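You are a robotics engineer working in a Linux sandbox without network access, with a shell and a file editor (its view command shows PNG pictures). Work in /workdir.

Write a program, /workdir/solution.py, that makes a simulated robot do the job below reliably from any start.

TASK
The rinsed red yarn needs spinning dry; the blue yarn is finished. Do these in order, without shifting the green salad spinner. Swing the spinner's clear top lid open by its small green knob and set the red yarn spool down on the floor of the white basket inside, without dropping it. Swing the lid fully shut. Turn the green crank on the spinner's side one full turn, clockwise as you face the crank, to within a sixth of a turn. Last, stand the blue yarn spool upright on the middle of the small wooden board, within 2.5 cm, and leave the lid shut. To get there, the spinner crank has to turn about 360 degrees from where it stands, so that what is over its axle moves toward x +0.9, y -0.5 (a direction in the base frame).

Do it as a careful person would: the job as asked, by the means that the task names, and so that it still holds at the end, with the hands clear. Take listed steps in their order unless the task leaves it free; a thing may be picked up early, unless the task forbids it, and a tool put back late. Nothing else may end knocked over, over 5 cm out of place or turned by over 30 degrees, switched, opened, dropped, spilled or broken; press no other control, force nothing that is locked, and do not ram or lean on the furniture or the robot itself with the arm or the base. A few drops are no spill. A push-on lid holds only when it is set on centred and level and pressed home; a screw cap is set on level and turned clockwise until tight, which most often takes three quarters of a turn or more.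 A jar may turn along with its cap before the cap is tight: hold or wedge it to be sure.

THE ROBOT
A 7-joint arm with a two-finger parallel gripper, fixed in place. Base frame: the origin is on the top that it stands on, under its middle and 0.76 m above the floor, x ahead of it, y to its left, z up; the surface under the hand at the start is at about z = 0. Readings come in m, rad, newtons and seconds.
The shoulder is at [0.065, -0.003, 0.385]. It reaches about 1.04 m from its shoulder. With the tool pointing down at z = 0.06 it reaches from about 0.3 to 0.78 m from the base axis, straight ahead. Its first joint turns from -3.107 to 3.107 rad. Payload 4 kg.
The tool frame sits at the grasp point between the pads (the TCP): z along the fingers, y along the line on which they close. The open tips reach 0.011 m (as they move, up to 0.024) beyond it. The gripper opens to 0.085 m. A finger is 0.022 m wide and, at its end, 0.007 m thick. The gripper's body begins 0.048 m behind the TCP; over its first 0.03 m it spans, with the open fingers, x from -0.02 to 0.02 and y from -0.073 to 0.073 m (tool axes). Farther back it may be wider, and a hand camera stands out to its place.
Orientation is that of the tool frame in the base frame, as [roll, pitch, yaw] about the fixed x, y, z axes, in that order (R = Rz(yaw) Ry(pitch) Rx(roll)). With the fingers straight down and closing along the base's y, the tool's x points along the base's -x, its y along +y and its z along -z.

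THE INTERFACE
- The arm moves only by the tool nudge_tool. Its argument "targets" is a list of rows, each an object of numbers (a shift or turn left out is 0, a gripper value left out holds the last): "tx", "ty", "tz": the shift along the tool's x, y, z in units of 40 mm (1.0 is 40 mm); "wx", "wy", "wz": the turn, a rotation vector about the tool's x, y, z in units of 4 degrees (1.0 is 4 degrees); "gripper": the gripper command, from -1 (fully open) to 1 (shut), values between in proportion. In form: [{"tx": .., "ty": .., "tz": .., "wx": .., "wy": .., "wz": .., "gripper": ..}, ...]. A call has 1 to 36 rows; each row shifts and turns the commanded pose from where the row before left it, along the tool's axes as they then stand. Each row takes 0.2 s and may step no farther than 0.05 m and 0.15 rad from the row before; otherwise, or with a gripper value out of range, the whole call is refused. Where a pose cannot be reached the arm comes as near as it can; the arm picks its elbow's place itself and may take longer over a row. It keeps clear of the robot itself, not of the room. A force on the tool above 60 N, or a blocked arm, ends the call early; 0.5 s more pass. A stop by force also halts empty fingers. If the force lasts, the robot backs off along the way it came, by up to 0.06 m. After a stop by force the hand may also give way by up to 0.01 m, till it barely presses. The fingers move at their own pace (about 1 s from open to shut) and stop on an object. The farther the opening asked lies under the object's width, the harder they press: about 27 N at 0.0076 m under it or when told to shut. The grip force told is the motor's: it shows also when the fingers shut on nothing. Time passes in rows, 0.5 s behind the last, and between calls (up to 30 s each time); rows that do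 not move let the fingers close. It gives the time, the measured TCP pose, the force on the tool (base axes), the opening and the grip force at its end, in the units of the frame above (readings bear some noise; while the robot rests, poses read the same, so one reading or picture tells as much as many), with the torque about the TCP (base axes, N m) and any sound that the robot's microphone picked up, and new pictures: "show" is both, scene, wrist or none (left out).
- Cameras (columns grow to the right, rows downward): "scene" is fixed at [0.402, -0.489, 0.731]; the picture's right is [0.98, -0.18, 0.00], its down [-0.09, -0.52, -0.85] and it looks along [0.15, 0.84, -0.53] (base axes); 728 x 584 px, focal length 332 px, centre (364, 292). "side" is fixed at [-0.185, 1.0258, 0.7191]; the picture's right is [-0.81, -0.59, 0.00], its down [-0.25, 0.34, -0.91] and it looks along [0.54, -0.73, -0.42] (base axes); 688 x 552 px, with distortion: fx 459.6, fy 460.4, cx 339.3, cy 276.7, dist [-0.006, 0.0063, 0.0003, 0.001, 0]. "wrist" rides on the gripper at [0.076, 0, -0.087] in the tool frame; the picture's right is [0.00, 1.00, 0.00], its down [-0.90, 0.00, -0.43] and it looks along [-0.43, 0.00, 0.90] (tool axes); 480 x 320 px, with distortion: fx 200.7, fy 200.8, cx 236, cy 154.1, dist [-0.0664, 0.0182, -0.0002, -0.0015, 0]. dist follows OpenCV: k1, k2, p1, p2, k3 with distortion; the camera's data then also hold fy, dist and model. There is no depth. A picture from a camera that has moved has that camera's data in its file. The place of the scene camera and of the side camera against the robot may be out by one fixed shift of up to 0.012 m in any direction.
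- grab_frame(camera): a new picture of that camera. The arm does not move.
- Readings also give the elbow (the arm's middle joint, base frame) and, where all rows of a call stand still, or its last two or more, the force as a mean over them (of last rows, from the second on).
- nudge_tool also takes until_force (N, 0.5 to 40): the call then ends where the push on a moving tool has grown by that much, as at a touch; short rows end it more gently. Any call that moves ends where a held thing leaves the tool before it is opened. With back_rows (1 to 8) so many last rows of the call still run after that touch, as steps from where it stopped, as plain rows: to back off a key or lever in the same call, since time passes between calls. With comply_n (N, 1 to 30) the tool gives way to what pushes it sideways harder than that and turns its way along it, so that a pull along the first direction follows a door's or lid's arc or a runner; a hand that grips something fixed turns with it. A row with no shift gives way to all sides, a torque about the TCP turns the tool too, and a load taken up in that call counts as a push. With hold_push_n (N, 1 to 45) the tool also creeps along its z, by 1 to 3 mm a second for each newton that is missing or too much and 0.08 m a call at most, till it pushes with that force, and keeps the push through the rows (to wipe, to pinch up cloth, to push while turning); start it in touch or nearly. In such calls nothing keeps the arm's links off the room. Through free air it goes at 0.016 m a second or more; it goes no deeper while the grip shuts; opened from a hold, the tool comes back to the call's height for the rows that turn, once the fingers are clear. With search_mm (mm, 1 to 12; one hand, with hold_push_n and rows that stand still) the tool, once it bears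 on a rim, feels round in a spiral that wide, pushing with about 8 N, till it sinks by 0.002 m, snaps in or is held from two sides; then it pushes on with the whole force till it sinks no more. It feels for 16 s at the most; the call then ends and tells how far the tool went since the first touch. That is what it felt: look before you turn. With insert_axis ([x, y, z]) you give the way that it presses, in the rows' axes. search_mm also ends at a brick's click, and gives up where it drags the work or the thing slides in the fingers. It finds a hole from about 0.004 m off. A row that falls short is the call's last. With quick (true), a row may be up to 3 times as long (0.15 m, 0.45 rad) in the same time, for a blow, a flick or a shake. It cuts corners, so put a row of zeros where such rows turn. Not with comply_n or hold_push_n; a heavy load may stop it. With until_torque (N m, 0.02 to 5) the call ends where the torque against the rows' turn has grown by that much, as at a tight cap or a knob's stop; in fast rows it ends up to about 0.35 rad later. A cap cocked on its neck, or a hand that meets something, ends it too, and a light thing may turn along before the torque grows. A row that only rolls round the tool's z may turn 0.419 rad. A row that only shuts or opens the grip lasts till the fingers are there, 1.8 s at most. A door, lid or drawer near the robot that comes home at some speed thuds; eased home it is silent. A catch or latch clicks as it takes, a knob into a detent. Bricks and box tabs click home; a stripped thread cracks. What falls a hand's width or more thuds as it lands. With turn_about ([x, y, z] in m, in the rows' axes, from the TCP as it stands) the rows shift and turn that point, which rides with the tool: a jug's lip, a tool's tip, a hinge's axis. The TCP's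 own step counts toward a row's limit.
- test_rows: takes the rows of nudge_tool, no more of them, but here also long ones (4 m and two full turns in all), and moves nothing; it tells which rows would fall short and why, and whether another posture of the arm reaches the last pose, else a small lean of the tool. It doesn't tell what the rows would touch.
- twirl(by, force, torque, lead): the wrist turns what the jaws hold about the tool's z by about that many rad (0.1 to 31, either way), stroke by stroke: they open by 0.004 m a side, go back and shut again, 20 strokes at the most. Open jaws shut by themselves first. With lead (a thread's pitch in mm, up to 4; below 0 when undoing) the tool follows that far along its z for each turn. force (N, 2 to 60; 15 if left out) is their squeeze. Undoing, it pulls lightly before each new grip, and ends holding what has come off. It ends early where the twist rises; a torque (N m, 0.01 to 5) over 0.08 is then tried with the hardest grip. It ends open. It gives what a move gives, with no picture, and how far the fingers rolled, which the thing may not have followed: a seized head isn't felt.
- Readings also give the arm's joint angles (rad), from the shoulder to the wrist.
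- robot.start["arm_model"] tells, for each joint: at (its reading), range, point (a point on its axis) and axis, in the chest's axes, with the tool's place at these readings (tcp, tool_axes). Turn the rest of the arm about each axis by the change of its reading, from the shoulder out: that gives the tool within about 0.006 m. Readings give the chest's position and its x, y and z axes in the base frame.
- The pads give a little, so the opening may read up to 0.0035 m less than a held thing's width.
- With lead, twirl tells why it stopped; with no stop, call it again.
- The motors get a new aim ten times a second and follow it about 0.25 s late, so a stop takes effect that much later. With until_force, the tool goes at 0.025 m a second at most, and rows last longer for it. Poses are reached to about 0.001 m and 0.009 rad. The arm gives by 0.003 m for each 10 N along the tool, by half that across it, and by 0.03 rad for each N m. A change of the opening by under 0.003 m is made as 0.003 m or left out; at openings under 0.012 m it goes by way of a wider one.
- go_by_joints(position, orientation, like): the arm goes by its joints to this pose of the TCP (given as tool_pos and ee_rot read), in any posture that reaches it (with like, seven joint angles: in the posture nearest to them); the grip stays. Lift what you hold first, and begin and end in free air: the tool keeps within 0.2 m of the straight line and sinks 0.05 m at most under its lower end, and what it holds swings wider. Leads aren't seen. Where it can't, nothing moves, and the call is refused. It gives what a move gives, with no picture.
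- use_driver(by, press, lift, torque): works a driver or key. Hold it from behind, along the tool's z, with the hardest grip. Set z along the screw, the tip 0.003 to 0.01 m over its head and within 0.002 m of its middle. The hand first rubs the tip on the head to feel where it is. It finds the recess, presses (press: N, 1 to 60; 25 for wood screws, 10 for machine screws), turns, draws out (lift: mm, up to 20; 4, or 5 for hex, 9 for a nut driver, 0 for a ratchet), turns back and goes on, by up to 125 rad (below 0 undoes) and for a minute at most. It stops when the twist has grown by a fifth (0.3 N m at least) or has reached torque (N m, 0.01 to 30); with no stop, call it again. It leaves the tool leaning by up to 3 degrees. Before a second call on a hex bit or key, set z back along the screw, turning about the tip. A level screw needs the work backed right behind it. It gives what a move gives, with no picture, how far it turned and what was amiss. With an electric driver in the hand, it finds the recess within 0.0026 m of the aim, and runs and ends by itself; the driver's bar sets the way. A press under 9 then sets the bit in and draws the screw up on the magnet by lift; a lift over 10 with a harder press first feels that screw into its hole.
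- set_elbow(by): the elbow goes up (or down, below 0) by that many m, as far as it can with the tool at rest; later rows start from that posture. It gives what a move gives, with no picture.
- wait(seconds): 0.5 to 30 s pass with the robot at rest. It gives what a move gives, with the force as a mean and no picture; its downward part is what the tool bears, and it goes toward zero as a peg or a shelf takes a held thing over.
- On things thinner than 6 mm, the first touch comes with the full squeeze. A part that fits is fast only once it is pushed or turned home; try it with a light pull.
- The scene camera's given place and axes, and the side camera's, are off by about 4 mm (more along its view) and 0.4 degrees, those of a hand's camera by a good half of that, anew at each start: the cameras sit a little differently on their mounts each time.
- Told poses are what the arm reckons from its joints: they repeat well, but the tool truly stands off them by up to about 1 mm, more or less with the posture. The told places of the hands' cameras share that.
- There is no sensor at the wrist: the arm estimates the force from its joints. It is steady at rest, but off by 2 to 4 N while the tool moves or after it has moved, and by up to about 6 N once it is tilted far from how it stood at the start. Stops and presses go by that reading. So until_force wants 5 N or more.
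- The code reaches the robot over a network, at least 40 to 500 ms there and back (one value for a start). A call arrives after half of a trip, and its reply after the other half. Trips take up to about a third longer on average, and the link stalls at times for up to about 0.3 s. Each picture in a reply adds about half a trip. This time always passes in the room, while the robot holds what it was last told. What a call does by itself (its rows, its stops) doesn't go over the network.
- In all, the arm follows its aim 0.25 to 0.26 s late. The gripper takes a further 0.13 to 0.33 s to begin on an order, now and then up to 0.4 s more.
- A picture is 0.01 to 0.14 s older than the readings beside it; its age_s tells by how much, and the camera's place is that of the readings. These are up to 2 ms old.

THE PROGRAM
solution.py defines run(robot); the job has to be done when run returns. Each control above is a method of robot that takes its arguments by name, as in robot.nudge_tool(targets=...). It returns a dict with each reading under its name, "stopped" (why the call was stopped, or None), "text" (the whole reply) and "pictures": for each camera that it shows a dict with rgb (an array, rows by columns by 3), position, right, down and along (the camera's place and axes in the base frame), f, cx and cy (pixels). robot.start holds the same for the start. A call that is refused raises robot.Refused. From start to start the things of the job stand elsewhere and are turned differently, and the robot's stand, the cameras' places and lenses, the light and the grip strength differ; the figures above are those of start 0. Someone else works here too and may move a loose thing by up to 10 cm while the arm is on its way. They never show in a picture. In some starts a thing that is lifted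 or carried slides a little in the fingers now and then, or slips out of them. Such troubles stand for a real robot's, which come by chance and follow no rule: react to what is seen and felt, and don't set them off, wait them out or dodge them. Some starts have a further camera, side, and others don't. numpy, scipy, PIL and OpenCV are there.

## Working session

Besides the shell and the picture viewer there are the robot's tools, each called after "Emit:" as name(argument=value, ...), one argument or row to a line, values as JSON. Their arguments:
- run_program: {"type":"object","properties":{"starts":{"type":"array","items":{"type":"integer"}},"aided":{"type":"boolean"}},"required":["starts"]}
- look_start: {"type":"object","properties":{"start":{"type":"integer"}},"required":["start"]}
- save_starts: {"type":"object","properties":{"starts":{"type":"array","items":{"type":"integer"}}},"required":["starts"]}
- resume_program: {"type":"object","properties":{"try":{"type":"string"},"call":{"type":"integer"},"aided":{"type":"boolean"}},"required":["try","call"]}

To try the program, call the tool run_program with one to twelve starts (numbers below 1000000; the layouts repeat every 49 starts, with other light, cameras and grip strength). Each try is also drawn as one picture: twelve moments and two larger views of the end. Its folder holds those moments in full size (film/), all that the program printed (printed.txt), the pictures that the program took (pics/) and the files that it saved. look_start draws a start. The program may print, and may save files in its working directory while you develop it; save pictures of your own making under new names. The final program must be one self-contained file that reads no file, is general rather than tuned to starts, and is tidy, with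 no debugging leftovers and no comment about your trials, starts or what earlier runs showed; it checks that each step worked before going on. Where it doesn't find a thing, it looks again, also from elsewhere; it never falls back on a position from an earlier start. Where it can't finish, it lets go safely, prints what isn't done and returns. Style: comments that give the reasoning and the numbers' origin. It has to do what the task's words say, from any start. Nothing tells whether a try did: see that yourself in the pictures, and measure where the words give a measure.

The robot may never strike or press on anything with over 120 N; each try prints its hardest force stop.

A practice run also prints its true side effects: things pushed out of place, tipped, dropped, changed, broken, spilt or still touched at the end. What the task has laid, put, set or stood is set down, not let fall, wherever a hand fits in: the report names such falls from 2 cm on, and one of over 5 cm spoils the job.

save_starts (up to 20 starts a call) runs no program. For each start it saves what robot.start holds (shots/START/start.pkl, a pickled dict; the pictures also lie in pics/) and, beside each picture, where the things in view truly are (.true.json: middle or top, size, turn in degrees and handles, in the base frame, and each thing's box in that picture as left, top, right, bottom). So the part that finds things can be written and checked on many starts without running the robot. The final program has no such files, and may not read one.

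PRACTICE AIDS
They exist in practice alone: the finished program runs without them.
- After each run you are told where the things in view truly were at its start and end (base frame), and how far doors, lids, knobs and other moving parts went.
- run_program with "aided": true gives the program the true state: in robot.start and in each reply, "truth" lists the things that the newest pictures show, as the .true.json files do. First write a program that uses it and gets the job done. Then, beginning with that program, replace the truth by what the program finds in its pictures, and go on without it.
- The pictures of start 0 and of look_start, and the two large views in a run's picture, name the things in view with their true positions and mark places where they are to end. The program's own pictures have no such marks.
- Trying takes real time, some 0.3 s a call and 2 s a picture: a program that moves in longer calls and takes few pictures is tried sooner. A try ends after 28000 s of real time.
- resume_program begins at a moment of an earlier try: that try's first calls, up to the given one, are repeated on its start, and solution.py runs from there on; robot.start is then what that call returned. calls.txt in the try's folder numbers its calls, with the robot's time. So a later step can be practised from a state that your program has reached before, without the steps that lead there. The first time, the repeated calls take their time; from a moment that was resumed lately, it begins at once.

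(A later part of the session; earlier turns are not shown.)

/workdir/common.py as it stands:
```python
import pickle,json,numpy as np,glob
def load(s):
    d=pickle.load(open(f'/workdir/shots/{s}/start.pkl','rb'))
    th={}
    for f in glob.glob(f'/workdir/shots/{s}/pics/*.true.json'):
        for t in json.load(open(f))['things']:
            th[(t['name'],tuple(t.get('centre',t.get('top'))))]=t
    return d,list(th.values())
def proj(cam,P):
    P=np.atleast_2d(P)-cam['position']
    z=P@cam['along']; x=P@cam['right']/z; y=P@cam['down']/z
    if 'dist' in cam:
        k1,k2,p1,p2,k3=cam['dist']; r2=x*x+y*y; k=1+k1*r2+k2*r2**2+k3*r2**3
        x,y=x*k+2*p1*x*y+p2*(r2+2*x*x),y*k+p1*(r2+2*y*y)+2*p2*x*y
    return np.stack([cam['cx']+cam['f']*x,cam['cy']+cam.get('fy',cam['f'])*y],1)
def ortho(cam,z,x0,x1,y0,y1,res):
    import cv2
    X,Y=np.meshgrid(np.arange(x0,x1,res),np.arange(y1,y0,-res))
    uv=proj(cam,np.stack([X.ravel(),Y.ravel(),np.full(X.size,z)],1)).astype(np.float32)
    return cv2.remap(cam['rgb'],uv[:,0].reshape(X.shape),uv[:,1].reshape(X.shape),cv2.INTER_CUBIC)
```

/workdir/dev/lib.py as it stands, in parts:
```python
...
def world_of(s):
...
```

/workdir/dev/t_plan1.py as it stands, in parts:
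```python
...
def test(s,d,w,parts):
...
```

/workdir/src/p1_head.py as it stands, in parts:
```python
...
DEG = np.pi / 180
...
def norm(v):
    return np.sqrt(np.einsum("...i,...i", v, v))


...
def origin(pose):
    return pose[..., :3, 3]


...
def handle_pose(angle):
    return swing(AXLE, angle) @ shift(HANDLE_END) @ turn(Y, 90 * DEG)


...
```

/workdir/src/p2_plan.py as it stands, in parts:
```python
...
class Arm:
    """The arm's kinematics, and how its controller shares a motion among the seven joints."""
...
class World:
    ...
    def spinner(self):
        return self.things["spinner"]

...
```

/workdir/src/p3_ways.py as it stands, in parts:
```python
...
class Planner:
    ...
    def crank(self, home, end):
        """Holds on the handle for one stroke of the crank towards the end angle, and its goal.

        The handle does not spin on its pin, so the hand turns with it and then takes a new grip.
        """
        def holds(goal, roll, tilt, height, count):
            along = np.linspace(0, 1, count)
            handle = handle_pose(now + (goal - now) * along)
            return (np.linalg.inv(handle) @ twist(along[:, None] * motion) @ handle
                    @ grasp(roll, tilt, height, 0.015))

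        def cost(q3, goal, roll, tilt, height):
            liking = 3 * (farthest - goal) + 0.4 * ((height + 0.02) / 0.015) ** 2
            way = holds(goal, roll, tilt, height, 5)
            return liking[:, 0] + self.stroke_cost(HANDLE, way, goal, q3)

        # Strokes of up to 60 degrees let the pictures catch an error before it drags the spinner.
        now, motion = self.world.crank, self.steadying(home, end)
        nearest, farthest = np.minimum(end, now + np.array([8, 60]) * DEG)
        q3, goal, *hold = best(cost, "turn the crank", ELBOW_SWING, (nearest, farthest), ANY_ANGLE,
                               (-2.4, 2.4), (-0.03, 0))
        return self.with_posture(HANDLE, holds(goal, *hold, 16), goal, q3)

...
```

```bash
cd /workdir; cat runs/016_start32/printed.txt | head -30; sed -n 1,400p runs/016_start32/log.txt | grep -v "fit board\|fit blue" | cut -c1-250 | sed -n 25,135p
```

```text
Trying to set the red spool into the basket: the arm has no room to set the red spool down.
Trying to set the red spool into the basket: the arm stopped short (stopped in row 8: the force on the tool passed its limit at 87 N (the readings are from after the stop); the commanded pose is now the measured one).
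All done.
32 swing_lid/swing/travel go_by 0 t 75.8 [0.3642, 0.0851, 0.4852] F [0.5, -3.1, -2.2] op 0.0504 0.0 q [-0.909, 0.71, -0.887, 1.6, -0.552, 1.749, 2.019] elb 0.002  
33 swing_lid/swing/travel go_by 0 t 80.6 [0.3604, 0.2207, 0.4121] F [1.4, -2.3, -3.6] op 0.0504 0.0 q [-0.332, 0.674, -0.909, 1.463, -0.211, 1.58, 0.675] elb 0.006  
34 swing_lid/swing/travel go_by 0 t 85.4 [0.3213, 0.3952, 0.3959] F [0.2, -1.5, -1.1] op 0.0504 0.0 q [0.223, 0.653, -0.984, 1.328, 0.152, 1.398, -0.71] elb 0.003  
35 swing_lid/swing/travel go_by 0 t 86.8 [0.3623, 0.3054, 0.3163] F [1.3, -0.9, -2.0] op 0.0504 0.1 q [0.288, 0.77, -0.812, 1.319, 0.307, 1.571, -0.691] elb 0.002  
   fit spinner OK 3 [ 0.3175  0.2129 -0.0009] yaw 162.8 tilt 0 d 0.2 lid -0.0 crank -0.4 bo 64/65 hi 37/92 ge 10/48 kn 68/74 ha 46/47 
   fit red spool OK 3 [0.6288 0.4476 0.0441] yaw 156.4 tilt 0 d 0.2  to 58/58 fo 20/22 ya 47/57 
39 swing_lid/swing nudge 6 t 90.2 [0.3488, 0.2998, 0.2796] F [1.5, -0.1, -1.8] op 0.0504 0.0 q [0.279, 0.777, -0.799, 1.44, 0.318, 1.443, -0.707] elb 0.003  
40 swing_lid/swing nudge 1 t 92.2 [0.3483, 0.301, 0.28] F [-0.5, 1.7, -1.8] op 0.0257 33.8 q [0.279, 0.777, -0.799, 1.44, 0.316, 1.442, -0.707] elb 0.000  
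41 swing_lid/swing nudge 33 t 99.5 [0.2685, 0.0406, 0.4719] F [0.8, -2.0, 4.1] op 0.0259 34.2 q [-1.74, 1.157, -1.719, 2.089, -0.223, 1.222, 0.67] elb 0.007  
42 swing_lid/swing nudge 1 t 101.4 [0.2684, 0.0403, 0.4719] F [-0.6, -1.4, 0.1] op 0.0499 0.0 q [-1.742, 1.159, -1.719, 2.089, -0.223, 1.222, 0.67] elb 0.000  
43 swing_lid/swing nudge 3 t 102.7 [0.2691, 0.0018, 0.4788] F [-1.4, -2.7, -1.1] op 0.0499 0.1 q [-1.768, 1.168, -1.707, 1.981, -0.197, 1.361, 0.653] elb 0.002  
   fit spinner OK 3 [ 0.3179  0.212  -0.0009] yaw 162.7 tilt 0 d 0.9 lid 92.0 crank -0.4 bo 78/79 hi 65/88 ge 11/48 kn 60/60 ha 47/49 
   fit red spool OK 3 [0.6291 0.4477 0.0441] yaw 156.4 tilt 0 d 0.3  to 69/82 fo 22/25 ya 57/76 
47 load_red/inspect/close_by/viewpoints/travel go_by 0 t 106.0 [0.5011, -0.052, 0.541] F [-2.6, -2.2, 1.3] op 0.0499 0.0 q [-1.489, 1.108, -1.518, 1.613, -0.41, 1.11, 0.438] elb 0.082  
48 load_red/inspect/close_by/viewpoints/travel go_by 0 t 108.5 [0.6067, 0.1332, 0.3553] F [-2.3, -2.7, 1.4] op 0.0499 0.1 q [-0.894, 1.216, -1.391, 1.536, 0.126, 0.822, 0.726] elb 0.003  
49 load_red/inspect/close_by/viewpoints/travel go_by 0 t 110.9 [0.6154, 0.3036, 0.2058] F [-1.5, -1.7, 0.1] op 0.0499 0.0 q [-0.318, 1.141, -1.031, 1.457, 0.367, 0.614, 1.276] elb 0.003  
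   fit spinner OK 3 [ 0.3177  0.2124 -0.0009] yaw 162.6 tilt 0 d 0.4 lid 91.8 crank -0.8 bo 66/69 hi 35/58 ge 10/48 kn 17/17 ha 46/49 
   fit red spool OK 3 [0.6294 0.4482 0.0441] yaw 156.4 tilt 0 d 0.6  to 77/104 fo 22/28 ya 58/81 
53 load_red/pick nudge 1 t 113.9 [0.6155, 0.3033, 0.2059] F [-1.6, -1.6, 0.4] op 0.0852 0.1 q [-0.318, 1.141, -1.031, 1.457, 0.367, 0.614, 1.276] elb 0.000  
54 load_red/pick/travel go_by 0 t 117.3 [0.6662, 0.319, 0.3847] F [0.0, -1.1, 1.1] op 0.0852 0.0 q [-0.272, 0.778, -1.005, 1.45, 0.367, 0.513, 1.272] elb 0.004  
55 load_red/pick/travel go_by 0 t 119.3 [0.6419, 0.354, 0.5894] F [-1.4, 0.1, 2.0] op 0.0852 0.1 q [-0.202, 0.398, -0.939, 1.443, 0.323, 0.407, 1.288] elb 0.001  
56 load_red/pick/travel go_by 0 t 121.7 [0.6694, 0.2799, 0.4594] F [-1.2, 0.9, 3.7] op 0.0852 0.0 q [0.108, 0.408, -0.407, 1.503, 0.187, 0.476, 1.056] elb 0.001  
57 load_red/pick/travel go_by 0 t 123.9 [0.6717, 0.1874, 0.3946] F [0.1, 1.8, 3.1] op 0.0852 0.1 q [0.422, 0.419, 0.124, 1.557, 0.056, 0.552, 0.819] elb 0.002  
58 load_red/pick/travel go_by 0 t 126.1 [0.6572, 0.0961, 0.3945] F [0.2, 1.2, 4.1] op 0.0852 0.0 q [0.728, 0.422, 0.641, 1.609, -0.059, 0.628, 0.565] elb 0.005  
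59 load_red/pick/travel go_by 0 t 128.1 [0.6415, 0.1947, 0.2901] F [0.9, 0.5, 2.5] op 0.0852 0.1 q [0.962, 0.707, 0.871, 1.562, -0.476, 0.705, 0.426] elb 0.008  
60 load_red/pick/travel go_by 0 t 130.3 [0.62, 0.3071, 0.2143] F [0.2, -0.4, 1.7] op 0.0852 0.0 q [1.19, 0.988, 1.086, 1.503, -0.881, 0.785, 0.278] elb 0.012  
61 load_red/pick/travel go_by 0 t 132.4 [0.5804, 0.4401, 0.1583] F [-1.2, -0.2, 2.1] op 0.0852 0.1 q [1.421, 1.269, 1.3, 1.445, -1.295, 0.862, 0.143] elb 0.017  ['heard: thud']
   fit spinner NO 3 [ 0.3179  0.2122 -0.0009] yaw 162.5 tilt 0 d 0.2 lid 91.8 crank -1.1 bo 49/50 hi 11/23 ge 10/41 kn 0/31 ha 46/49 
   fit spinner OK 3 [ 0.3178  0.2122 -0.0009] yaw 162.5 tilt 0 d 0.2 lid 0.1 crank -1.0 bo 49/50 hi 11/23 ge 10/41 kn 9/9 ha 46/49 
   fit red spool OK 3 [0.6291 0.448  0.0441] yaw 156.4 tilt 0 d 0.4  to 62/114 fo 19/21 ya 44/57 
65 load_red/pick nudge 12 t 138.9 [0.6281, 0.4479, 0.0709] F [-1.8, 1.6, 2.8] op 0.0852 0.1 q [1.292, 1.422, 1.204, 1.283, -1.379, 0.771, 0.126] elb 0.003  
66 load_red/pick nudge 1 t 140.9 [0.6284, 0.4482, 0.0714] F [-1.6, 1.2, 4.8] op 0.0581 34.4 q [1.292, 1.421, 1.204, 1.281, -1.379, 0.771, 0.126] elb 0.000  
67 load_red/pick nudge 7 t 143.0 [0.6273, 0.4478, 0.1505] F [-0.5, 0.8, 0.9] op 0.0581 34.2 q [1.304, 1.309, 1.281, 1.278, -1.269, 0.888, 0.086] elb 0.000  
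68 load_red/let_go/put/travel go_by 0 t 156.4 [0.6082, 0.4449, 0.1697] F [-0.2, 0.1, 0.7] op 0.0581 33.9 q [1.216, 1.168, 1.061, 1.168, -0.911, 0.942, -0.276] elb 0.001  
69 load_red/let_go/put/travel go_by 0 t 158.3 [0.6092, 0.4491, 0.229] F [0.4, 0.3, 0.8] op 0.0581 34.6 q [1.141, 1.023, 0.845, 1.073, -0.557, 0.972, -0.632] elb 0.004  
70 load_red/let_go/put/travel go_by 0 t 160.6 [0.612, 0.4341, 0.1766] F [-0.5, 2.0, 1.4] op 0.0581 34.2 q [1.033, 1.063, 0.513, 1.018, -0.094, 0.935, -1.0] elb 0.002  
71 load_red/let_go/put/travel go_by 0 t 162.6 [0.6276, 0.4489, 0.1505] F [-0.4, 0.3, 1.9] op 0.0581 34.3 q [0.951, 1.108, 0.243, 0.974, 0.307, 0.89, -1.342] elb 0.003  
   fit red spool OK 3 [0.6285 0.4443 0.1228] yaw 162.4 tilt 6 d 4.3  to 59/77 fo 23/23 ya 42/48 
   fit spinner OK 3 [ 0.3182  0.2123 -0.0009] yaw 162.5 tilt 0 d 0.4 lid -0.6 crank -1.1 bo 41/42 hi 23/58 ge 10/36 kn 17/17 ha 46/49 
75 load_red/let_go/put nudge 7 t 166.3 [0.6261, 0.4506, 0.1024] F [-0.2, 0.0, 1.4] op 0.0581 34.2 q [0.981, 1.134, 0.29, 1.126, 0.316, 0.635, -1.456] elb 0.001  
76 load_red/let_go/put nudge 22 t 170.7 [0.6278, 0.4502, 0.0739] F [-0.8, 0.8, 3.9] op 0.0581 34.0 q [0.981, 1.189, 0.297, 1.105, 0.311, 0.611, -1.47] elb 0.000 stopped in row 19: the force on the tool changed by as much as was asked; the commanded p
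77 load_red/let_go/put/release nudge 1 t 172.3 [0.6269, 0.4495, 0.0738] F [-0.1, 2.0, 2.5] op 0.0852 0.2 q [0.988, 1.185, 0.304, 1.124, 0.314, 0.592, -1.48] elb 0.000  
78 load_red/let_go/put nudge 7 t 174.4 [0.5767, 0.456, 0.1603] F [0.1, 1.1, 2.5] op 0.0852 0.1 q [1.082, 0.991, 0.323, 1.258, 0.312, 0.67, -1.491] elb 0.001  
79 load_red/swing_lid/swing nudge 1 t 175.9 [0.5768, 0.4561, 0.1599] F [0.0, 1.1, 2.4] op 0.0499 0.1 q [1.08, 0.993, 0.323, 1.258, 0.312, 0.67, -1.491] elb 0.000  
80 load_red/swing_lid/swing/travel go_by 0 t 178.9 [0.5355, 0.4142, 0.2472] F [-0.8, 0.9, 0.8] op 0.0499 0.0 q [1.066, 0.819, 0.326, 1.246, 0.176, 0.969, -0.955] elb 0.001  
81 load_red/swing_lid/swing/travel go_by 0 t 181.4 [0.4663, 0.3798, 0.3329] F [0.2, 0.3, 0.7] op 0.0499 0.0 q [1.058, 0.648, 0.344, 1.227, 0.023, 1.276, -0.398] elb 0.002  
82 load_red/swing_lid/swing/travel go_by 0 t 184.4 [0.3526, 0.3197, 0.3132] F [1.1, 0.0, -0.2] op 0.0499 0.2 q [0.967, 0.689, 0.086, 1.265, 0.093, 1.614, 0.323] elb 0.004  
   fit spinner OK 3 [ 0.3179  0.2128 -0.0009] yaw 162.7 tilt 0 d 0.6 lid 0.6 crank -0.7 bo 71/79 hi 23/99 ge 12/78 kn 63/66 ha 69/71 
   fit red spool OK 3 [0.6316 0.4498 0.0441] yaw 162.5 tilt 0 d 2.5  to 59/60 fo 21/22 ya 45/56 
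86 load_red/swing_lid/swing nudge 6 t 187.8 [0.3462, 0.303, 0.2807] F [1.2, 0.3, -0.4] op 0.0499 0.1 q [0.955, 0.677, 0.077, 1.396, 0.098, 1.484, 0.323] elb 0.002  
87 load_red/swing_lid/swing nudge 1 t 190.2 [0.3452, 0.3036, 0.2814] F [-2.5, 0.3, -0.3] op 0.0259 34.4 q [0.956, 0.67, 0.077, 1.403, 0.098, 1.477, 0.321] elb 0.000  
88 load_red/swing_lid/swing nudge 33 t 197.5 [0.2654, 0.0412, 0.4741] F [-0.7, -2.0, 4.2] op 0.0259 34.1 q [0.833, -0.639, 1.377, 2.251, -0.529, 1.3, 1.89] elb 0.016  
89 load_red/swing_lid/swing nudge 1 t 199.0 [0.2659, 0.0413, 0.4727] F [-0.6, -1.4, 1.2] op 0.0504 0.2 q [0.836, -0.634, 1.377, 2.25, -0.525, 1.3, 1.885] elb 0.000  
90 load_red/swing_lid/swing nudge 3 t 200.2 [0.256, 0.0063, 0.489] F [-0.6, -1.6, 1.4] op 0.0504 0.1 q [0.803, -0.67, 1.395, 2.149, -0.464, 1.417, 1.836] elb 0.003  
   fit spinner OK 3 [ 0.3191  0.2115 -0.0009] yaw 162.8 tilt 0 d 1.8 lid 91.5 crank -0.4 bo 66/67 hi 65/91 ge 11/55 kn 70/70 ha 46/46 
   fit red spool OK 3 [0.6316 0.4499 0.0441] yaw 162.5 tilt 0 d 0.1  to 71/74 fo 21/22 ya 50/70 
94 load_red/inspect/close_by/viewpoints/travel go_by 0 t 203.8 [0.3145, -0.2029, 0.5298] F [0.0, 0.1, 1.9] op 0.0504 0.1 q [0.634, -0.668, 1.297, 1.751, -0.187, 1.316, 1.58] elb 0.011  
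95 load_red/inspect/close_by/viewpoints/travel go_by 0 t 206.3 [0.4738, -0.0971, 0.5285] F [-1.0, 0.3, 2.7] op 0.0504 0.0 q [0.7, -0.199, 0.901, 1.712, 0.0, 1.033, 1.08] elb 0.004  
96 load_red/inspect/close_by/viewpoints/travel go_by 0 t 209.1 [0.5903, 0.138, 0.4456] F [-0.2, 0.5, 3.9] op 0.0504 0.1 q [0.834, 0.234, 0.513, 1.665, 0.246, 0.756, 0.513] elb 0.001  
97 load_red/inspect/close_by/viewpoints/travel go_by 0 t 211.7 [0.5257, 0.4217, 0.2371] F [-0.3, 0.3, 2.3] op 0.0504 0.1 q [0.967, 0.672, 0.141, 1.628, 0.48, 0.461, -0.049] elb 0.002  
   fit spinner OK 3 [ 0.3189  0.2112 -0.0009] yaw 162.7 tilt 0 d 0.3 lid 91.2 crank -0.6 bo 62/64 hi 36/56 ge 10/37 kn 28/31 ha 46/47 
   fit red spool OK 3 [0.6319 0.4502 0.0441] yaw 162.5 tilt 0 d 0.4  to 72/104 fo 27/31 ya 54/79 
101 load_red/pick nudge 1 t 214.7 [0.526, 0.4214, 0.2376] F [-0.3, 0.3, 2.3] op 0.0852 0.0 q [0.965, 0.67, 0.14, 1.628, 0.478, 0.463, -0.049] elb 0.000  
102 load_red/pick/travel go_by 0 t 218.4 [0.5552, 0.3472, 0.2177] F [-0.6, 0.1, 1.7] op 0.0852 0.0 q [1.103, 0.775, 0.552, 1.538, -0.082, 0.648, -0.037] elb 0.004  
103 load_red/pick/travel go_by 0 t 221.1 [0.5783, 0.3677, 0.2515] F [0.1, 0.3, 1.6] op 0.0852 0.2 q [1.271, 0.899, 1.025, 1.443, -0.705, 0.848, 0.017] elb 0.005  
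104 load_red/pick/travel go_by 0 t 222.6 [0.5823, 0.3973, 0.1972] F [-1.4, -0.4, 2.2] op 0.0852 0.1 q [1.344, 1.105, 1.171, 1.408, -0.939, 0.871, -0.066] elb 0.013  
105 load_red/pick/travel go_by 0 t 224.4 [0.5819, 0.4491, 0.1572] F [-0.5, 0.8, 2.5] op 0.0852 0.1 q [1.44, 1.339, 1.381, 1.36, -1.246, 0.939, -0.11] elb 0.017  
   fit spinner NO 3 [ 0.3193  0.211  -0.0009] yaw 162.6 tilt 0 d 0.4 lid 84.5 crank -0.8 bo 47/49 hi 16/26 ge 8/29 kn 10/33 ha 46/49 
   fit spinner OK 3 [ 0.3192  0.2109 -0.0009] yaw 162.5 tilt 0 d 0.4 lid 80.2 crank -1.0 bo 47/49 hi 16/26 ge 7/29 kn 32/33 ha 46/49 
   fit red spool OK 3 [0.6318 0.4503 0.0441] yaw 162.5 tilt 0 d 0.1  to 66/117 fo 21/21 ya 46/58 
109 load_red/pick nudge 12 t 231.2 [0.6305, 0.4499, 0.0705] F [-1.3, -0.8, 2.7] op 0.0852 0.1 q [1.311, 1.478, 1.292, 1.213, -1.319, 0.838, -0.133] elb 0.004  ['heard: thud']
110 load_red/pick nudge 1 t 233.1 [0.631, 0.4498, 0.071] F [-1.6, 0.1, 3.3] op 0.0588 34.4 q [1.312, 1.477, 1.288, 1.22, -1.323, 0.827, -0.126] elb 0.000  
111 load_red/pick nudge 7 t 235.2 [0.6301, 0.4507, 0.1502] F [-0.1, -0.9, 1.0] op 0.0588 33.9 q [1.325, 1.374, 1.374, 1.21, -1.239, 0.953, -0.145] elb 0.004  
112 load_red/put/travel go_by 0 t 239.0 [0.6223, 0.3719, 0.2634] F [0.3, -0.1, 1.1] op 0.0588 34.3 q [1.196, 0.915, 0.993, 1.354, -0.695, 0.82, -0.908] elb 0.009  
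113 load_red/put/travel go_by 0 t 242.0 [0.5929, 0.3292, 0.3944] F [-0.4, 0.8, 1.4] op 0.0588 34.3 q [1.096, 0.494, 0.693, 1.494, -0.225, 0.728, -1.628] elb 0.000  
114 load_red/put/travel go_by 0 t 244.0 [0.4316, 0.2854, 0.3293] F [0.3, 0.1, 1.1] op 0.0588 34.2 q [1.129, 0.424, 0.469, 1.644, 0.04, 1.038, -1.998] elb 0.001  
115 load_red/put/travel go_by 0 t 246.1 [0.3234, 0.1944, 0.339] F [1.4, 1.1, 0.8] op 0.0588 34.6 q [1.166, 0.353, 0.25, 1.798, 0.312, 1.34, -2.361] elb 0.001  
   fit red spool OK 3 [0.3251 0.1909 0.3119] yaw 104.3 tilt 1 d 2.8  to 58/59 fo 14/18 ya 43/43 
   fit spinner NO 3 [ 0.3195  0.2119 -0.0009] yaw 162.7 tilt 0 d 1.0 lid 80.2 crank -1.1 bo 62/63 hi 50/105 ge 10/48 kn 0/24 ha 47/47 
   fit spinner OK 3 [ 0.3196  0.2119 -0.0009] yaw 162.7 tilt 0 d 1.0 lid 0.1 crank -1.2 bo 62/63 hi 50/105 ge 10/48 kn 39/44 ha 47/47 
119 load_red/put nudge 11 t 250.1 [0.323, 0.2028, 0.2964] F [0.6, 0.6, 3.7] op 0.0545 2.0 q [1.176, 0.407, 0.244, 1.869, 0.314, 1.196, -2.419] elb 0.000 stopped in row 8: the force on the tool passed its limit at 87 N (the readings are from after the
120 load_red/let_go nudge 36 t 252.2 [0.3225, 0.2034, 0.2971] F [0.7, 0.8, 1.7] op 0.0533 34.1 q [1.176, 0.41, 0.244, 1.862, 0.311, 1.206, -2.416] elb 0.000 stopped in row 2: the force on the tool changed by as much as was asked; the commanded pose n
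121 load_red/let_go/release nudge 1 t 253.8 [0.3225, 0.2033, 0.2971] F [0.8, 0.6, 0.4] op 0.0852 0.0 q [1.18, 0.405, 0.244, 1.869, 0.314, 1.197, -2.423] elb 0.000  ['stops so far: 1, the hardest at 87 N']
122 load_red/let_go nudge 7 t 255.9 [0.3093, 0.2484, 0.3854] F [1.6, 0.4, -0.2] op 0.0852 0.0 q [1.241, 0.358, 0.225, 1.609, 0.284, 1.515, -2.402] elb 0.000  ['stops so far: 1, the hardest at 87 N']
123 load_red/swing_lid/swing nudge 1 t 257.4 [0.3094, 0.2482, 0.3853] F [1.7, 0.4, -0.1] op 0.0499 0.0 q [1.239, 0.36, 0.225, 1.609, 0.284, 1.515, -2.402] elb 0.000  ['stops so far: 1, the hardest at 87 N']
124 load_red/swing_lid/swing/travel go_by 0 t 265.6 [0.4349, 0.2546, 0.3864] F [0.0, -0.2, 0.5] op 0.0499 0.0 q [1.009, 0.393, 0.365, 1.48, 0.119, 1.314, -0.082] elb 0.005  ['stops so far: 1, the hardest at 87 N']
125 load_red/swing_lid/swing/travel go_by 0 t 267.6 [0.3516, 0.3092, 0.3193] F [0.8, -0.9, -0.9] op 0.0499 0.1 q [0.979, 0.529, 0.197, 1.471, -0.024, 1.388, 0.311] elb 0.005  ['stops so far: 1, the hardest at 87 N']
   fit spinner OK 3 [ 0.319   0.2111 -0.0009] yaw 162.8 tilt 0 d 0.9 lid -0.0 crank -0.2 bo 62/63 hi 20/50 ge 12/79 kn 62/68 ha 59/59 
   fit red spool NO 3 [0.3266 0.1935 0.1631] yaw 104.7 tilt 0 d 7.2  to 4/75 fo 0/27 ya 0/67 
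   fit red spool NO 3 [0.3484 0.1221 0.1481] yaw 33.4 tilt 90 d 7.5  to 2/58 fo 2/37 ya 0/75 
   fit red spool NO 3 [-0.3217 -0.4852  0.0441] yaw -177.5 tilt 0 d 8.0  to 4/27 fo 0/2 ya 5/36 
129 load_red/swing_lid/swing nudge 5 t 274.0 [0.347, 0.2993, 0.2802] F [0.2, -0.1, -0.7] op 0.0499 0.1 q [0.97, 0.548, 0.187, 1.576, -0.023, 1.262, 0.318] elb 0.002  ['stops so far: 1, the hardest at 87 N']
130 load_red/swing_lid/swing nudge 1 t 276.2 [0.346, 0.2998, 0.2806] F [-2.9, 0.7, 0.6] op 0.0257 34.6 q [0.97, 0.548, 0.185, 1.574, -0.024, 1.264, 0.318] elb 0.000  ['stops so far: 1, the hardest at 87 N']
131 load_red/swing_lid/swing nudge 33 t 283.5 [0.2672, 0.0388, 0.471] F [-2.8, -0.5, 4.1] op 0.0257 34.5 q [1.016, -0.679, 1.695, 2.297, -0.592, 1.337, 1.981] elb 0.027  ['stops so far: 1, the hardest at 87 N']
132 load_red/swing_lid/swing nudge 1 t 285.4 [0.2671, 0.0384, 0.4709] F [-1.8, -0.8, 0.5] op 0.0499 0.1 q [1.016, -0.682, 1.693, 2.297, -0.592, 1.337, 1.979] elb 0.000  ['stops so far: 1, the hardest at 87 N']
133 load_red/swing_lid/swing nudge 3 t 286.7 [0.2581, 0.0014, 0.4787] F [-0.5, -1.8, 0.4] op 0.0499 0.0 q [0.974, -0.705, 1.723, 2.203, -0.527, 1.449, 1.941] elb 0.002  ['stops so far: 1, the hardest at 87 N']
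   fit spinner OK 3 [ 0.3204  0.2104 -0.0009] yaw 163.1 tilt 0 d 1.6 lid 92.1 crank -0.2 bo 68/74 hi 65/87 ge 10/67 kn 67/67 ha 50/59 
   fit red spool NO 3 [0.3231 0.2028 0.1631] yaw 104.7 tilt 0 d 2.9  to 0/72 fo 3/18 ya 0/68 
   fit red spool OK 3 [ 0.4021 -0.0066  0.0291] yaw -9.6 tilt 90 d 8.2  to 25/26 fo 6/6 ya 26/38 
137 load_red/inspect/close_by/viewpoints/travel go_by 0 t 294.4 [0.3059, -0.2068, 0.4698] F [-1.1, 0.1, 1.9] op 0.0499 0.1 q [0.789, -0.717, 1.599, 1.806, -0.239, 1.34, 1.667] elb 0.016  ['stops so far: 1, the hardest at 87 N']
138 load_red/inspect/close_by/viewpoints/travel go_by 0 t 296.7 [0.3494, -0.1761, 0.4831] F [-0.1, -0.3, 3.4] op 0.0499 0.2 q [0.234, -0.236, 1.082, 1.868, -0.377, 1.227, 1.861] elb 0.002  ['stops so far: 1, the hardest at 87 N']
139 load_red/inspect/close_by/viewpoints/travel go_by 0 t 299.2 [0.3851, -0.1733, 0.3384] F [-0.2, -0.4, 1.3] op 0.0499 0.2 q [-0.367, 0.215, 0.48, 1.929, -0.478, 1.098, 2.009] elb 0.002  ['stops so far: 1, the hardest at 87 N']
140 load_red/inspect/close_by/viewpoints/travel go_by 0 t 301.5 [0.3699, -0.1297, 0.1923] F [0.1, -1.9, 0.3] op 0.0499 0.1 q [-0.932, 0.665, -0.094, 1.988, -0.569, 0.967, 2.14] elb 0.004  ['stops so far: 1, the hardest at 87 N']
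   fit spinner OK 3 [ 0.3201  0.2098 -0.0009] yaw 162.7 tilt 0 d 0.7 lid 91.4 crank -0.6 bo 94/95 hi 60/83 ge 10/77 kn 11/14 ha 54/55 
   fit red spool OK 3 [ 0.4024 -0.0064  0.0291] yaw -11.3 tilt 90 d 0.4  to 48/50 fo 24/24 ya 51/76 
144 load_red/pick nudge 1 t 304.7 [0.37, -0.1298, 0.1925] F [0.2, -1.8, 0.3] op 0.0847 0.0 q [-0.932, 0.663, -0.093, 1.988, -0.569, 0.967, 2.14] elb 0.000  ['stops so far: 1, the hardest at 87 N']
145 load_red/pick/travel go_by 0 t 312.3 [0.5427, -0.1696, 0.1596] F [-0.2, -0.5, -1.2] op 0.0847 0.1 q [-0.794, 0.953, -0.271, 1.408, -0.36, 1.075, 1.316] elb 0.002  ['stops so far: 1, the hardest at 87 N']
146 load_red/pick/travel go_by 0 t 315.6 [0.7081, -0.1736, 0.1378] F [-1.0, -2.5, 0.3] op 0.0847 0.0 q [-0.66, 1.237, -0.445, 0.831, -0.159, 1.178, 0.485] elb 0.003  ['stops so far: 1, the hardest at 87 N']
147 load_red/pick/travel go_by 0 t 317.6 [0.6049, -0.0865, 0.0851] F [-0.6, -1.8, -2.7] op 0.0847 0.1 q [-0.459, 1.353, -0.321, 0.733, -0.08, 1.564, 0.267] elb 0.002  ['stops so far: 1, the hardest at 87 N']
148 load_red/pick/travel go_by 0 t 319.9 [0.5096, -0.0439, 0.0908] F [0.8, -2.2, -3.4] op 0.0847 0.1 q [-0.253, 1.477, -0.201, 0.609, 0.0, 1.972, 0.044] elb 0.001  ['stops so far: 1, the hardest at 87 N']
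   fit spinner OK 3 [ 0.32    0.2097 -0.0009] yaw 162.9 tilt 0 d 0.2 lid 93.1 crank 0.0 bo 102/138 hi 59/84 ge 9/48 kn 7/8 ha 46/47 
```

```bash
cd /workdir/dev; cat t_static.py; python t_plan1.py c 6; python - <<'E'
from lib import *
d,w=world_of(6); print(w.spinner, w.arm.shoulder, w.arm.lengths)
for a in range(0,361,30):
    p=origin(w.spinner@handle_pose(a*DEG)); print(a,p,norm(p-w.arm.shoulder))
E
```

```text
from lib import *
s=int(sys.argv[1]); d,w=world_of(s); w.things.pop('red spool'); print(np.array(d['arm_model']['range']).T,w.arm.lengths)
for a in map(float,sys.argv[2:]):
    w.crank=a*DEG
    def pose(roll,tilt,height,depth): return w.spinner@handle_pose(w.crank)@grasp(roll,tilt,height,depth)
    def cost(q3,*h):
        q=w.arm.posture(pose(*h),q3); return w.cost(q,opening=.036,skip='handle')[:,0]
    c,t=search(cost,[-2,-np.pi,-2.6,-.03,.012],[2,np.pi,2.6,0,.016],60000)
    P=pose(*c[1:]); q=w.arm.posture(P[None],c[:1]); 
    names=[k for k in w.distances(np.zeros((1,1,3)),0,0) if k!='handle']+['plate','mast','column']
    g=w.gaps(q,np.zeros(1),np.array([w.crank]),None,.036,'handle')[0]
    print(a,c,'%.1f'%t,'z',(np.linalg.inv(w.spinner)@P)[:3,2],q[0],{n:round(x*1000) for n,x in zip(names,g) if x<.015},flush=True)
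6 40s 
     crank 22(107,5.3/2) 56(107,3.0/2) 102(113,2.0/2) 136(110,2.3/2) 167(108,2.5/2) 185(103,3.4/2) 199(104,3.9/1) 219(104,4.5/1) 232(104,5.6/2) 242(104,6.1/1) 256(103,6.8/1) 269(137,7.6/4) 281(137,7.3/2) 289(136,7.8/2) 297(134,8.3/2) !!!! the arm has no room to turn the crank [-0.094  5.59  -2.775  1.739 -0.012] 352
[[ 0.998 -0.059  0.     0.615]
 [ 0.059  0.998  0.     0.224]
 [ 0.     0.     1.     0.3  ]
 [ 0.     0.     0.     1.   ]] [ 0.06  -0.     0.385] [0.421 0.314 0.31 ]
0 [0.832 0.236 0.329] 0.8091296180314643
30 [0.834 0.204 0.338] 0.8015495746551683
60 [0.835 0.18  0.362] 0.7961561192823473
90 [0.836 0.172 0.394] 0.7944483842578266
120 [0.835 0.18  0.427] 0.7969068742774951
150 [0.834 0.204 0.45 ] 0.8028407397458935
180 [0.832 0.236 0.459] 0.810606401884258
210 [0.83  0.269 0.45 ] 0.8181025344793925
240 [0.828 0.293 0.427] 0.8233522401018654
270 [0.828 0.301 0.394] 0.8250001468494509
300 [0.828 0.293 0.362] 0.822625620364914
330 [0.83  0.269 0.338] 0.8168354939372758
360 [0.832 0.236 0.329] 0.8091296180314643
```

```bash
cd /workdir; ls runs/016_start6; grep -n "turn_crank" runs/016_start6/log.txt | tail -22 | cut -c1-220; grep "fit spinner" runs/016_start6/log.txt | tail -22 | cut -c1-160; cat runs/016_start6/printed.txt
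```

```text
calls.txt
film
film.png
log.txt
pics
printed.txt
shots.pkl
solution.py
243:231 turn_crank/swing nudge 19 t 469.0 [0.8153, 0.3051, 0.4023] F [1.9, 2.0, -4.3] op 0.0212 44.1 q [0.784, 1.428, 0.098, 0.337, 1.553, 1.47, -0.136] elb 0.003  
244:232 turn_crank/swing nudge 1 t 470.5 [0.8156, 0.3046, 0.4019] F [1.3, 0.2, -7.1] op 0.0356 0.0 q [0.784, 1.424, 0.094, 0.337, 1.55, 1.47, -0.134] elb 0.000  
245:233 turn_crank/swing nudge 3 t 471.9 [0.7848, 0.3311, 0.3992] F [1.9, 1.2, -6.8] op 0.0356 0.1 q [0.841, 1.412, 0.098, 0.377, 1.538, 1.522, -0.159] elb 0.001  
246:234 turn_crank/swing/travel go_by 0 t 476.4 [0.6668, 0.4638, 0.3928] F [3.1, 0.8, -6.0] op 0.0356 0.0 q [1.121, 1.326, 0.375, 0.377, 1.03, 1.539, -0.052] elb 0.001  
247:235 turn_crank/swing/travel go_by 0 t 478.1 [0.785, 0.329, 0.4129] F [2.7, 1.8, -6.5] op 0.0356 0.0 q [0.937, 1.309, 0.684, 0.429, 0.766, 1.349, -0.218] elb 0.002  
251:239 turn_crank/swing nudge 6 t 481.6 [0.816, 0.3055, 0.4028] F [0.7, 1.4, -7.0] op 0.0356 0.0 q [0.873, 1.353, 0.691, 0.375, 0.778, 1.318, -0.188] elb 0.002  
252:240 turn_crank/swing nudge 1 t 483.7 [0.8157, 0.3061, 0.4035] F [2.3, 1.9, -5.1] op 0.0216 43.9 q [0.873, 1.353, 0.693, 0.377, 0.78, 1.318, -0.188] elb 0.000  
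253:241 turn_crank/swing nudge 19 t 488.2 [0.8153, 0.3086, 0.3911] F [3.0, 0.2, -4.1] op 0.0216 43.2 q [0.883, 1.426, 0.744, 0.367, 0.841, 1.33, -0.147] elb 0.003  
254:242 turn_crank/swing nudge 1 t 489.5 [0.8152, 0.3099, 0.39] F [2.4, 1.2, -6.8] op 0.0356 0.0 q [0.881, 1.429, 0.742, 0.358, 0.84, 1.333, -0.143] elb 0.000  
255:243 turn_crank/swing nudge 3 t 490.9 [0.7849, 0.3354, 0.3911] F [2.5, 0.0, -6.8] op 0.0356 0.0 q [0.948, 1.414, 0.742, 0.4, 0.84, 1.374, -0.159] elb 0.000  
256:244 turn_crank/swing/travel go_by 0 t 494.3 [0.7857, 0.3295, 0.4037] F [2.5, 0.0, -6.6] op 0.0356 0.1 q [0.904, 1.272, 0.522, 0.428, 0.841, 1.358, -0.293] elb 0.003  
260:248 turn_crank/swing nudge 5 t 497.9 [0.8152, 0.3093, 0.3929] F [2.6, 2.4, -5.4] op 0.0356 0.1 q [0.843, 1.318, 0.527, 0.367, 0.843, 1.328, -0.258] elb 0.002  
261:249 turn_crank/swing nudge 1 t 499.9 [0.8151, 0.3093, 0.3935] F [2.6, 0.9, -5.0] op 0.0216 43.9 q [0.845, 1.318, 0.527, 0.367, 0.845, 1.328, -0.258] elb 0.000  
262:250 turn_crank/swing nudge 19 t 504.4 [0.8156, 0.3124, 0.3847] F [1.5, 0.9, -6.1] op 0.0216 44.2 q [0.852, 1.379, 0.565, 0.335, 0.887, 1.347, -0.215] elb 0.004  
263:251 turn_crank/swing nudge 1 t 506.2 [0.8156, 0.312, 0.3848] F [3.1, 1.3, -5.4] op 0.036 0.0 q [0.852, 1.375, 0.565, 0.342, 0.887, 1.346, -0.218] elb 0.000  
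264:252 turn_crank/swing nudge 3 t 507.5 [0.7847, 0.3371, 0.3904] F [1.7, 0.2, -7.0] op 0.036 0.0 q [0.918, 1.349, 0.567, 0.391, 0.888, 1.382, -0.239] elb 0.001  
265:253 turn_crank/swing/travel go_by 0 t 510.8 [0.7857, 0.3311, 0.3993] F [1.1, 1.2, -5.8] op 0.036 0.1 q [0.887, 1.25, 0.49, 0.41, 0.785, 1.36, -0.326] elb 0.002  
269:257 turn_crank/swing nudge 5 t 514.2 [0.8159, 0.3124, 0.3865] F [1.6, 2.2, -4.8] op 0.036 0.2 q [0.827, 1.279, 0.483, 0.37, 0.778, 1.311, -0.302] elb 0.000  
270:258 turn_crank/swing nudge 1 t 516.3 [0.8159, 0.3121, 0.3868] F [1.3, 0.8, -4.5] op 0.0216 43.8 q [0.827, 1.279, 0.485, 0.372, 0.778, 1.309, -0.302] elb 0.000  
271:259 turn_crank/swing nudge 19 t 520.9 [0.8159, 0.3104, 0.3768] F [2.2, 0.4, -3.7] op 0.0216 43.7 q [0.836, 1.353, 0.532, 0.328, 0.829, 1.346, -0.258] elb 0.001  
272:260 turn_crank/swing nudge 1 t 522.2 [0.8159, 0.3102, 0.3756] F [1.6, 0.3, -5.2] op 0.0356 0.1 q [0.838, 1.354, 0.532, 0.332, 0.829, 1.344, -0.26] elb 0.000  
273:261 turn_crank/swing nudge 3 t 523.5 [0.7861, 0.3346, 0.3858] F [1.9, 0.7, -4.2] op 0.0356 0.0 q [0.902, 1.321, 0.536, 0.384, 0.833, 1.377, -0.281] elb 0.001  
   fit spinner OK 3 [0.6136 0.2218 0.2995] yaw 3.4 tilt 0 d 0.4 lid 91.5 crank -0.1 bo 97/100 hi 20/37 ge 5/20 kn 0/0 ha 41/43 
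   fit spinner OK 3 [0.614  0.2218 0.2995] yaw 3.8 tilt 0 d 0.4 lid 91.6 crank 0.0 bo 76/76 hi 4/4 ge 0/2 kn 17/26 ha 10/10 
   fit spinner OK 3 [0.6135 0.2215 0.2995] yaw 2.7 tilt 0 d 0.6 lid 91.6 crank -2.7 bo 72/72 hi 53/104 ge 6/38 kn 0/0 ha 31/32 
   fit spinner OK 3 [0.6134 0.2209 0.2995] yaw 2.8 tilt 0 d 0.6 lid 92.7 crank -3.0 bo 71/71 hi 51/112 ge 7/38 kn 7/10 ha 29/30 
   fit spinner OK 3 [0.6135 0.2218 0.2995] yaw 3.2 tilt 0 d 0.9 lid 92.3 crank -1.2 bo 71/71 hi 33/71 ge 5/38 kn 6/12 ha 29/30 
   fit spinner OK 3 [0.6136 0.2221 0.2995] yaw 3.2 tilt 0 d 0.3 lid 91.3 crank -1.0 bo 71/71 hi 26/50 ge 5/38 kn 60/66 ha 29/31 
   fit spinner OK 3 [0.6136 0.2218 0.2995] yaw 3.7 tilt 0 d 0.3 lid -0.2 crank 0.4 bo 71/71 hi 8/29 ge 6/38 kn 66/68 ha 29/30 
   fit spinner OK 3 [0.614  0.2221 0.2995] yaw 3.5 tilt 0 d 0.5 lid -0.1 crank -2.2 bo 27/28 hi 25/50 ge 4/21 kn 28/28 ha 67/67 
   fit spinner OK 3 [0.6145 0.2227 0.2995] yaw 4.4 tilt 0 d 0.7 lid -0.3 crank 22.1 bo 35/35 hi 24/61 ge 4/15 kn 27/28 ha 73/73 
   fit spinner OK 3 [0.6143 0.2224 0.2995] yaw 3.9 tilt 0 d 0.4 lid -0.2 crank 42.7 bo 32/33 hi 25/73 ge 7/27 kn 28/28 ha 75/77 
   fit spinner OK 3 [0.613  0.2208 0.2995] yaw 2.8 tilt 0 d 2.1 lid -0.1 crank 79.5 bo 19/24 hi 24/50 ge 16/56 kn 28/28 ha 75/77 
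   fit spinner OK 3 [0.6132 0.221  0.2995] yaw 2.9 tilt 0 d 0.3 lid -0.2 crank 127.6 bo 20/28 hi 24/68 ge 3/51 kn 28/28 ha 87/98 
   fit spinner OK 3 [0.613  0.2208 0.2995] yaw 3.0 tilt 0 d 0.3 lid -0.1 crank 158.4 bo 45/48 hi 24/75 ge 9/45 kn 28/28 ha 79/100 
   fit spinner OK 3 [0.6141 0.2222 0.2995] yaw 2.7 tilt 0 d 1.8 lid -0.2 crank 179.6 bo 8/10 hi 24/72 ge 2/38 kn 28/28 ha 68/99 
   fit spinner OK 3 [0.6144 0.2238 0.2995] yaw 3.2 tilt 0 d 1.7 lid -0.4 crank 194.4 bo 7/9 hi 24/69 ge 2/43 kn 28/28 ha 78/100 
   fit spinner OK 3 [0.6139 0.2236 0.2995] yaw 3.4 tilt 0 d 0.5 lid -0.4 crank 211.6 bo 4/7 hi 24/59 ge 3/35 kn 28/28 ha 85/88 
   fit spinner OK 3 [0.6138 0.2233 0.2995] yaw 3.3 tilt 0 d 0.3 lid -0.4 crank 223.9 bo 3/6 hi 24/50 ge 1/30 kn 28/28 ha 82/86 
   fit spinner OK 3 [0.6137 0.2229 0.2995] yaw 3.3 tilt 0 d 0.4 lid -0.3 crank 237.1 bo 17/20 hi 24/59 ge 0/23 kn 28/28 ha 77/78 
   fit spinner OK 3 [0.613  0.2208 0.2995] yaw 2.8 tilt 0 d 2.3 lid -0.1 crank 253.9 bo 73/74 hi 23/49 ge 16/60 kn 28/28 ha 83/93 
   fit spinner OK 3 [0.6137 0.2213 0.2995] yaw 2.7 tilt 0 d 0.9 lid -0.1 crank 262.6 bo 73/75 hi 23/49 ge 21/72 kn 28/28 ha 92/93 
   fit spinner OK 3 [0.6141 0.223  0.2995] yaw 3.3 tilt 0 d 1.7 lid -0.2 crank 273.5 bo 71/72 hi 19/45 ge 17/58 kn 28/28 ha 94/95 
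   fit spinner OK 3 [0.6154 0.2249 0.2995] yaw 3.9 tilt 0 d 2.3 lid -0.2 crank 280.2 bo 72/74 hi 17/43 ge 18/53 kn 28/28 ha 91/92 
Trying to turn the crank: the arm has no room to turn the crank.
Trying to turn the crank: the arm has no room to turn the crank.
Trying to turn the crank: the arm has no room to turn the crank.
Trying to turn the crank: the arm has no room to turn the crank.
Trying to turn the crank: the arm has no room to turn the crank.
Not done: turn the crank; stand the blue spool on the board.
```

```bash
cd /workdir/dev; python t_static.py 6 270 285 295 305 315 325 335 345 355
```

```text
[[-3.054 -2.199 -3.054  0.035 -3.054 -2.042 -3.054]
 [ 3.054  2.199  3.054  2.531  3.054  2.042  3.054]] [0.421 0.314 0.31 ]
270.0 [ 1.36   0.185  2.391 -0.     0.014] 1.2 z [ 0.731 -0.671 -0.126] [ 0.937  1.45   1.36   0.367  0.094  1.268 -0.057] {'table': 15, 'bowl': 2}
285.0 [ 1.502  0.691  2.362 -0.     0.015] 1.3 z [ 0.711 -0.639 -0.293] [ 0.923  1.42   1.503  0.361 -0.233  1.286 -0.096] {'table': 15, 'bowl': 1}
295.0 [1.788 0.885 2.343 0.    0.014] 1.5 z [ 0.698 -0.646 -0.311] [ 0.905  1.469  1.789  0.331 -0.548  1.338 -0.064] {'table': 15, 'bowl': 0}
305.0 [ 0.198 -2.767  1.779 -0.001  0.016] 2.2 z [ 0.206  0.951 -0.229] [ 0.001  1.331  0.197  0.412 -1.549  1.461  0.193] {'table': 11, 'bowl': 7, 'gear': 1, 'crank': 10, 'blue spool': 7}
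315.0 [ 0.453 -2.669  1.793  0.     0.016] 1.5 z [ 0.221  0.928 -0.3  ] [ 0.051  1.306  0.453  0.449 -1.715  1.498  0.196] {'table': 10, 'bowl': 8, 'gear': 5, 'blue spool': 10}
325.0 [ 0.258 -2.593  1.801  0.     0.016] 1.2 z [ 0.228  0.892 -0.39 ] [ 0.019  1.266  0.258  0.448 -1.431  1.431  0.181] {'table': 8, 'bowl': 9, 'gear': 10}
335.0 [-0.274 -2.507  1.811 -0.     0.016] 1.0 z [ 0.238  0.852 -0.465] [-0.078  1.249 -0.274  0.449 -0.838  1.295  0.111] {'table': 6, 'bowl': 10, 'gear': 15}
345.0 [-0.46  -2.41   1.826 -0.     0.015] 1.1 z [ 0.252  0.811 -0.528] [-0.11   1.232 -0.46   0.471 -0.579  1.241  0.057] {'table': 3, 'bowl': 11}
355.0 [-0.392 -2.367  1.833  0.     0.016] 1.1 z [ 0.259  0.733 -0.628] [-0.075  1.194 -0.392  0.44  -0.503  1.265  0.006] {'table': 2, 'bowl': 12}
```

```bash
cd /workdir/dev; cat > t_six.py <<'E'
import lib
from lib import *
import t_plan1
from t_plan1 import *
src=open('/workdir/src/p3_ways.py').read()
def variant(name):
    s=src
    if 'a' in name: s=s.replace('np.array([8, 60])','np.array([4, 60])')
    if 'b' in name: Arm.LOW[3]=0.15
    if 'd' in name: s=s.replace('height, 0.015))','height, 0.017))')
    exec(compile(s,'p3','exec'),lib.__dict__); lib.best=t_plan1.best
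    t_plan1.Planner=lib.Planner
variant(sys.argv[1])
d,w=world_of(6); w.crank=265*DEG
t_plan1.test(6,d,w,'c')
E
(python t_six.py a; python t_six.py ab) > /tmp/a.txt & (python t_six.py b; python t_six.py abd) > /tmp/b.txt; wait; cat /tmp/a.txt /tmp/b.txt
```

```text
6 41s 
     crank 277(137,7.8/4) 282(136,7.5/1) 286(136,7.6/1) 290(135,7.8/1) 295(134,8.1/1) 299(134,8.8/1) 323(99,10.9/4) 343(102,5.1/1) 349(103,3.8/1) 358(104,3.3/1)
6 33s 
     crank 273(137,7.5/4) 280(136,6.9/1) 288(135,7.1/1) 292(135,7.4/1) 296(134,7.8/1) 300(133,8.2/1) 322(100,9.6/4) 336(103,5.0/1) 353(104,3.7/1)
6 27s 
     crank 278(136,7.5/4) 286(135,7.0/1) 295(134,7.6/1) 303(133,8.5/1) 326(102,8.4/4) 342(103,4.5/1) 350(102,3.8/1)
6 32s 
     crank 275(136,7.4/4) 285(136,6.8/1) 291(134,7.3/1) 297(134,7.8/1) 301(133,8.5/2) 321(102,8.2/4) 338(103,4.7/1) 355(103,3.4/1)
```

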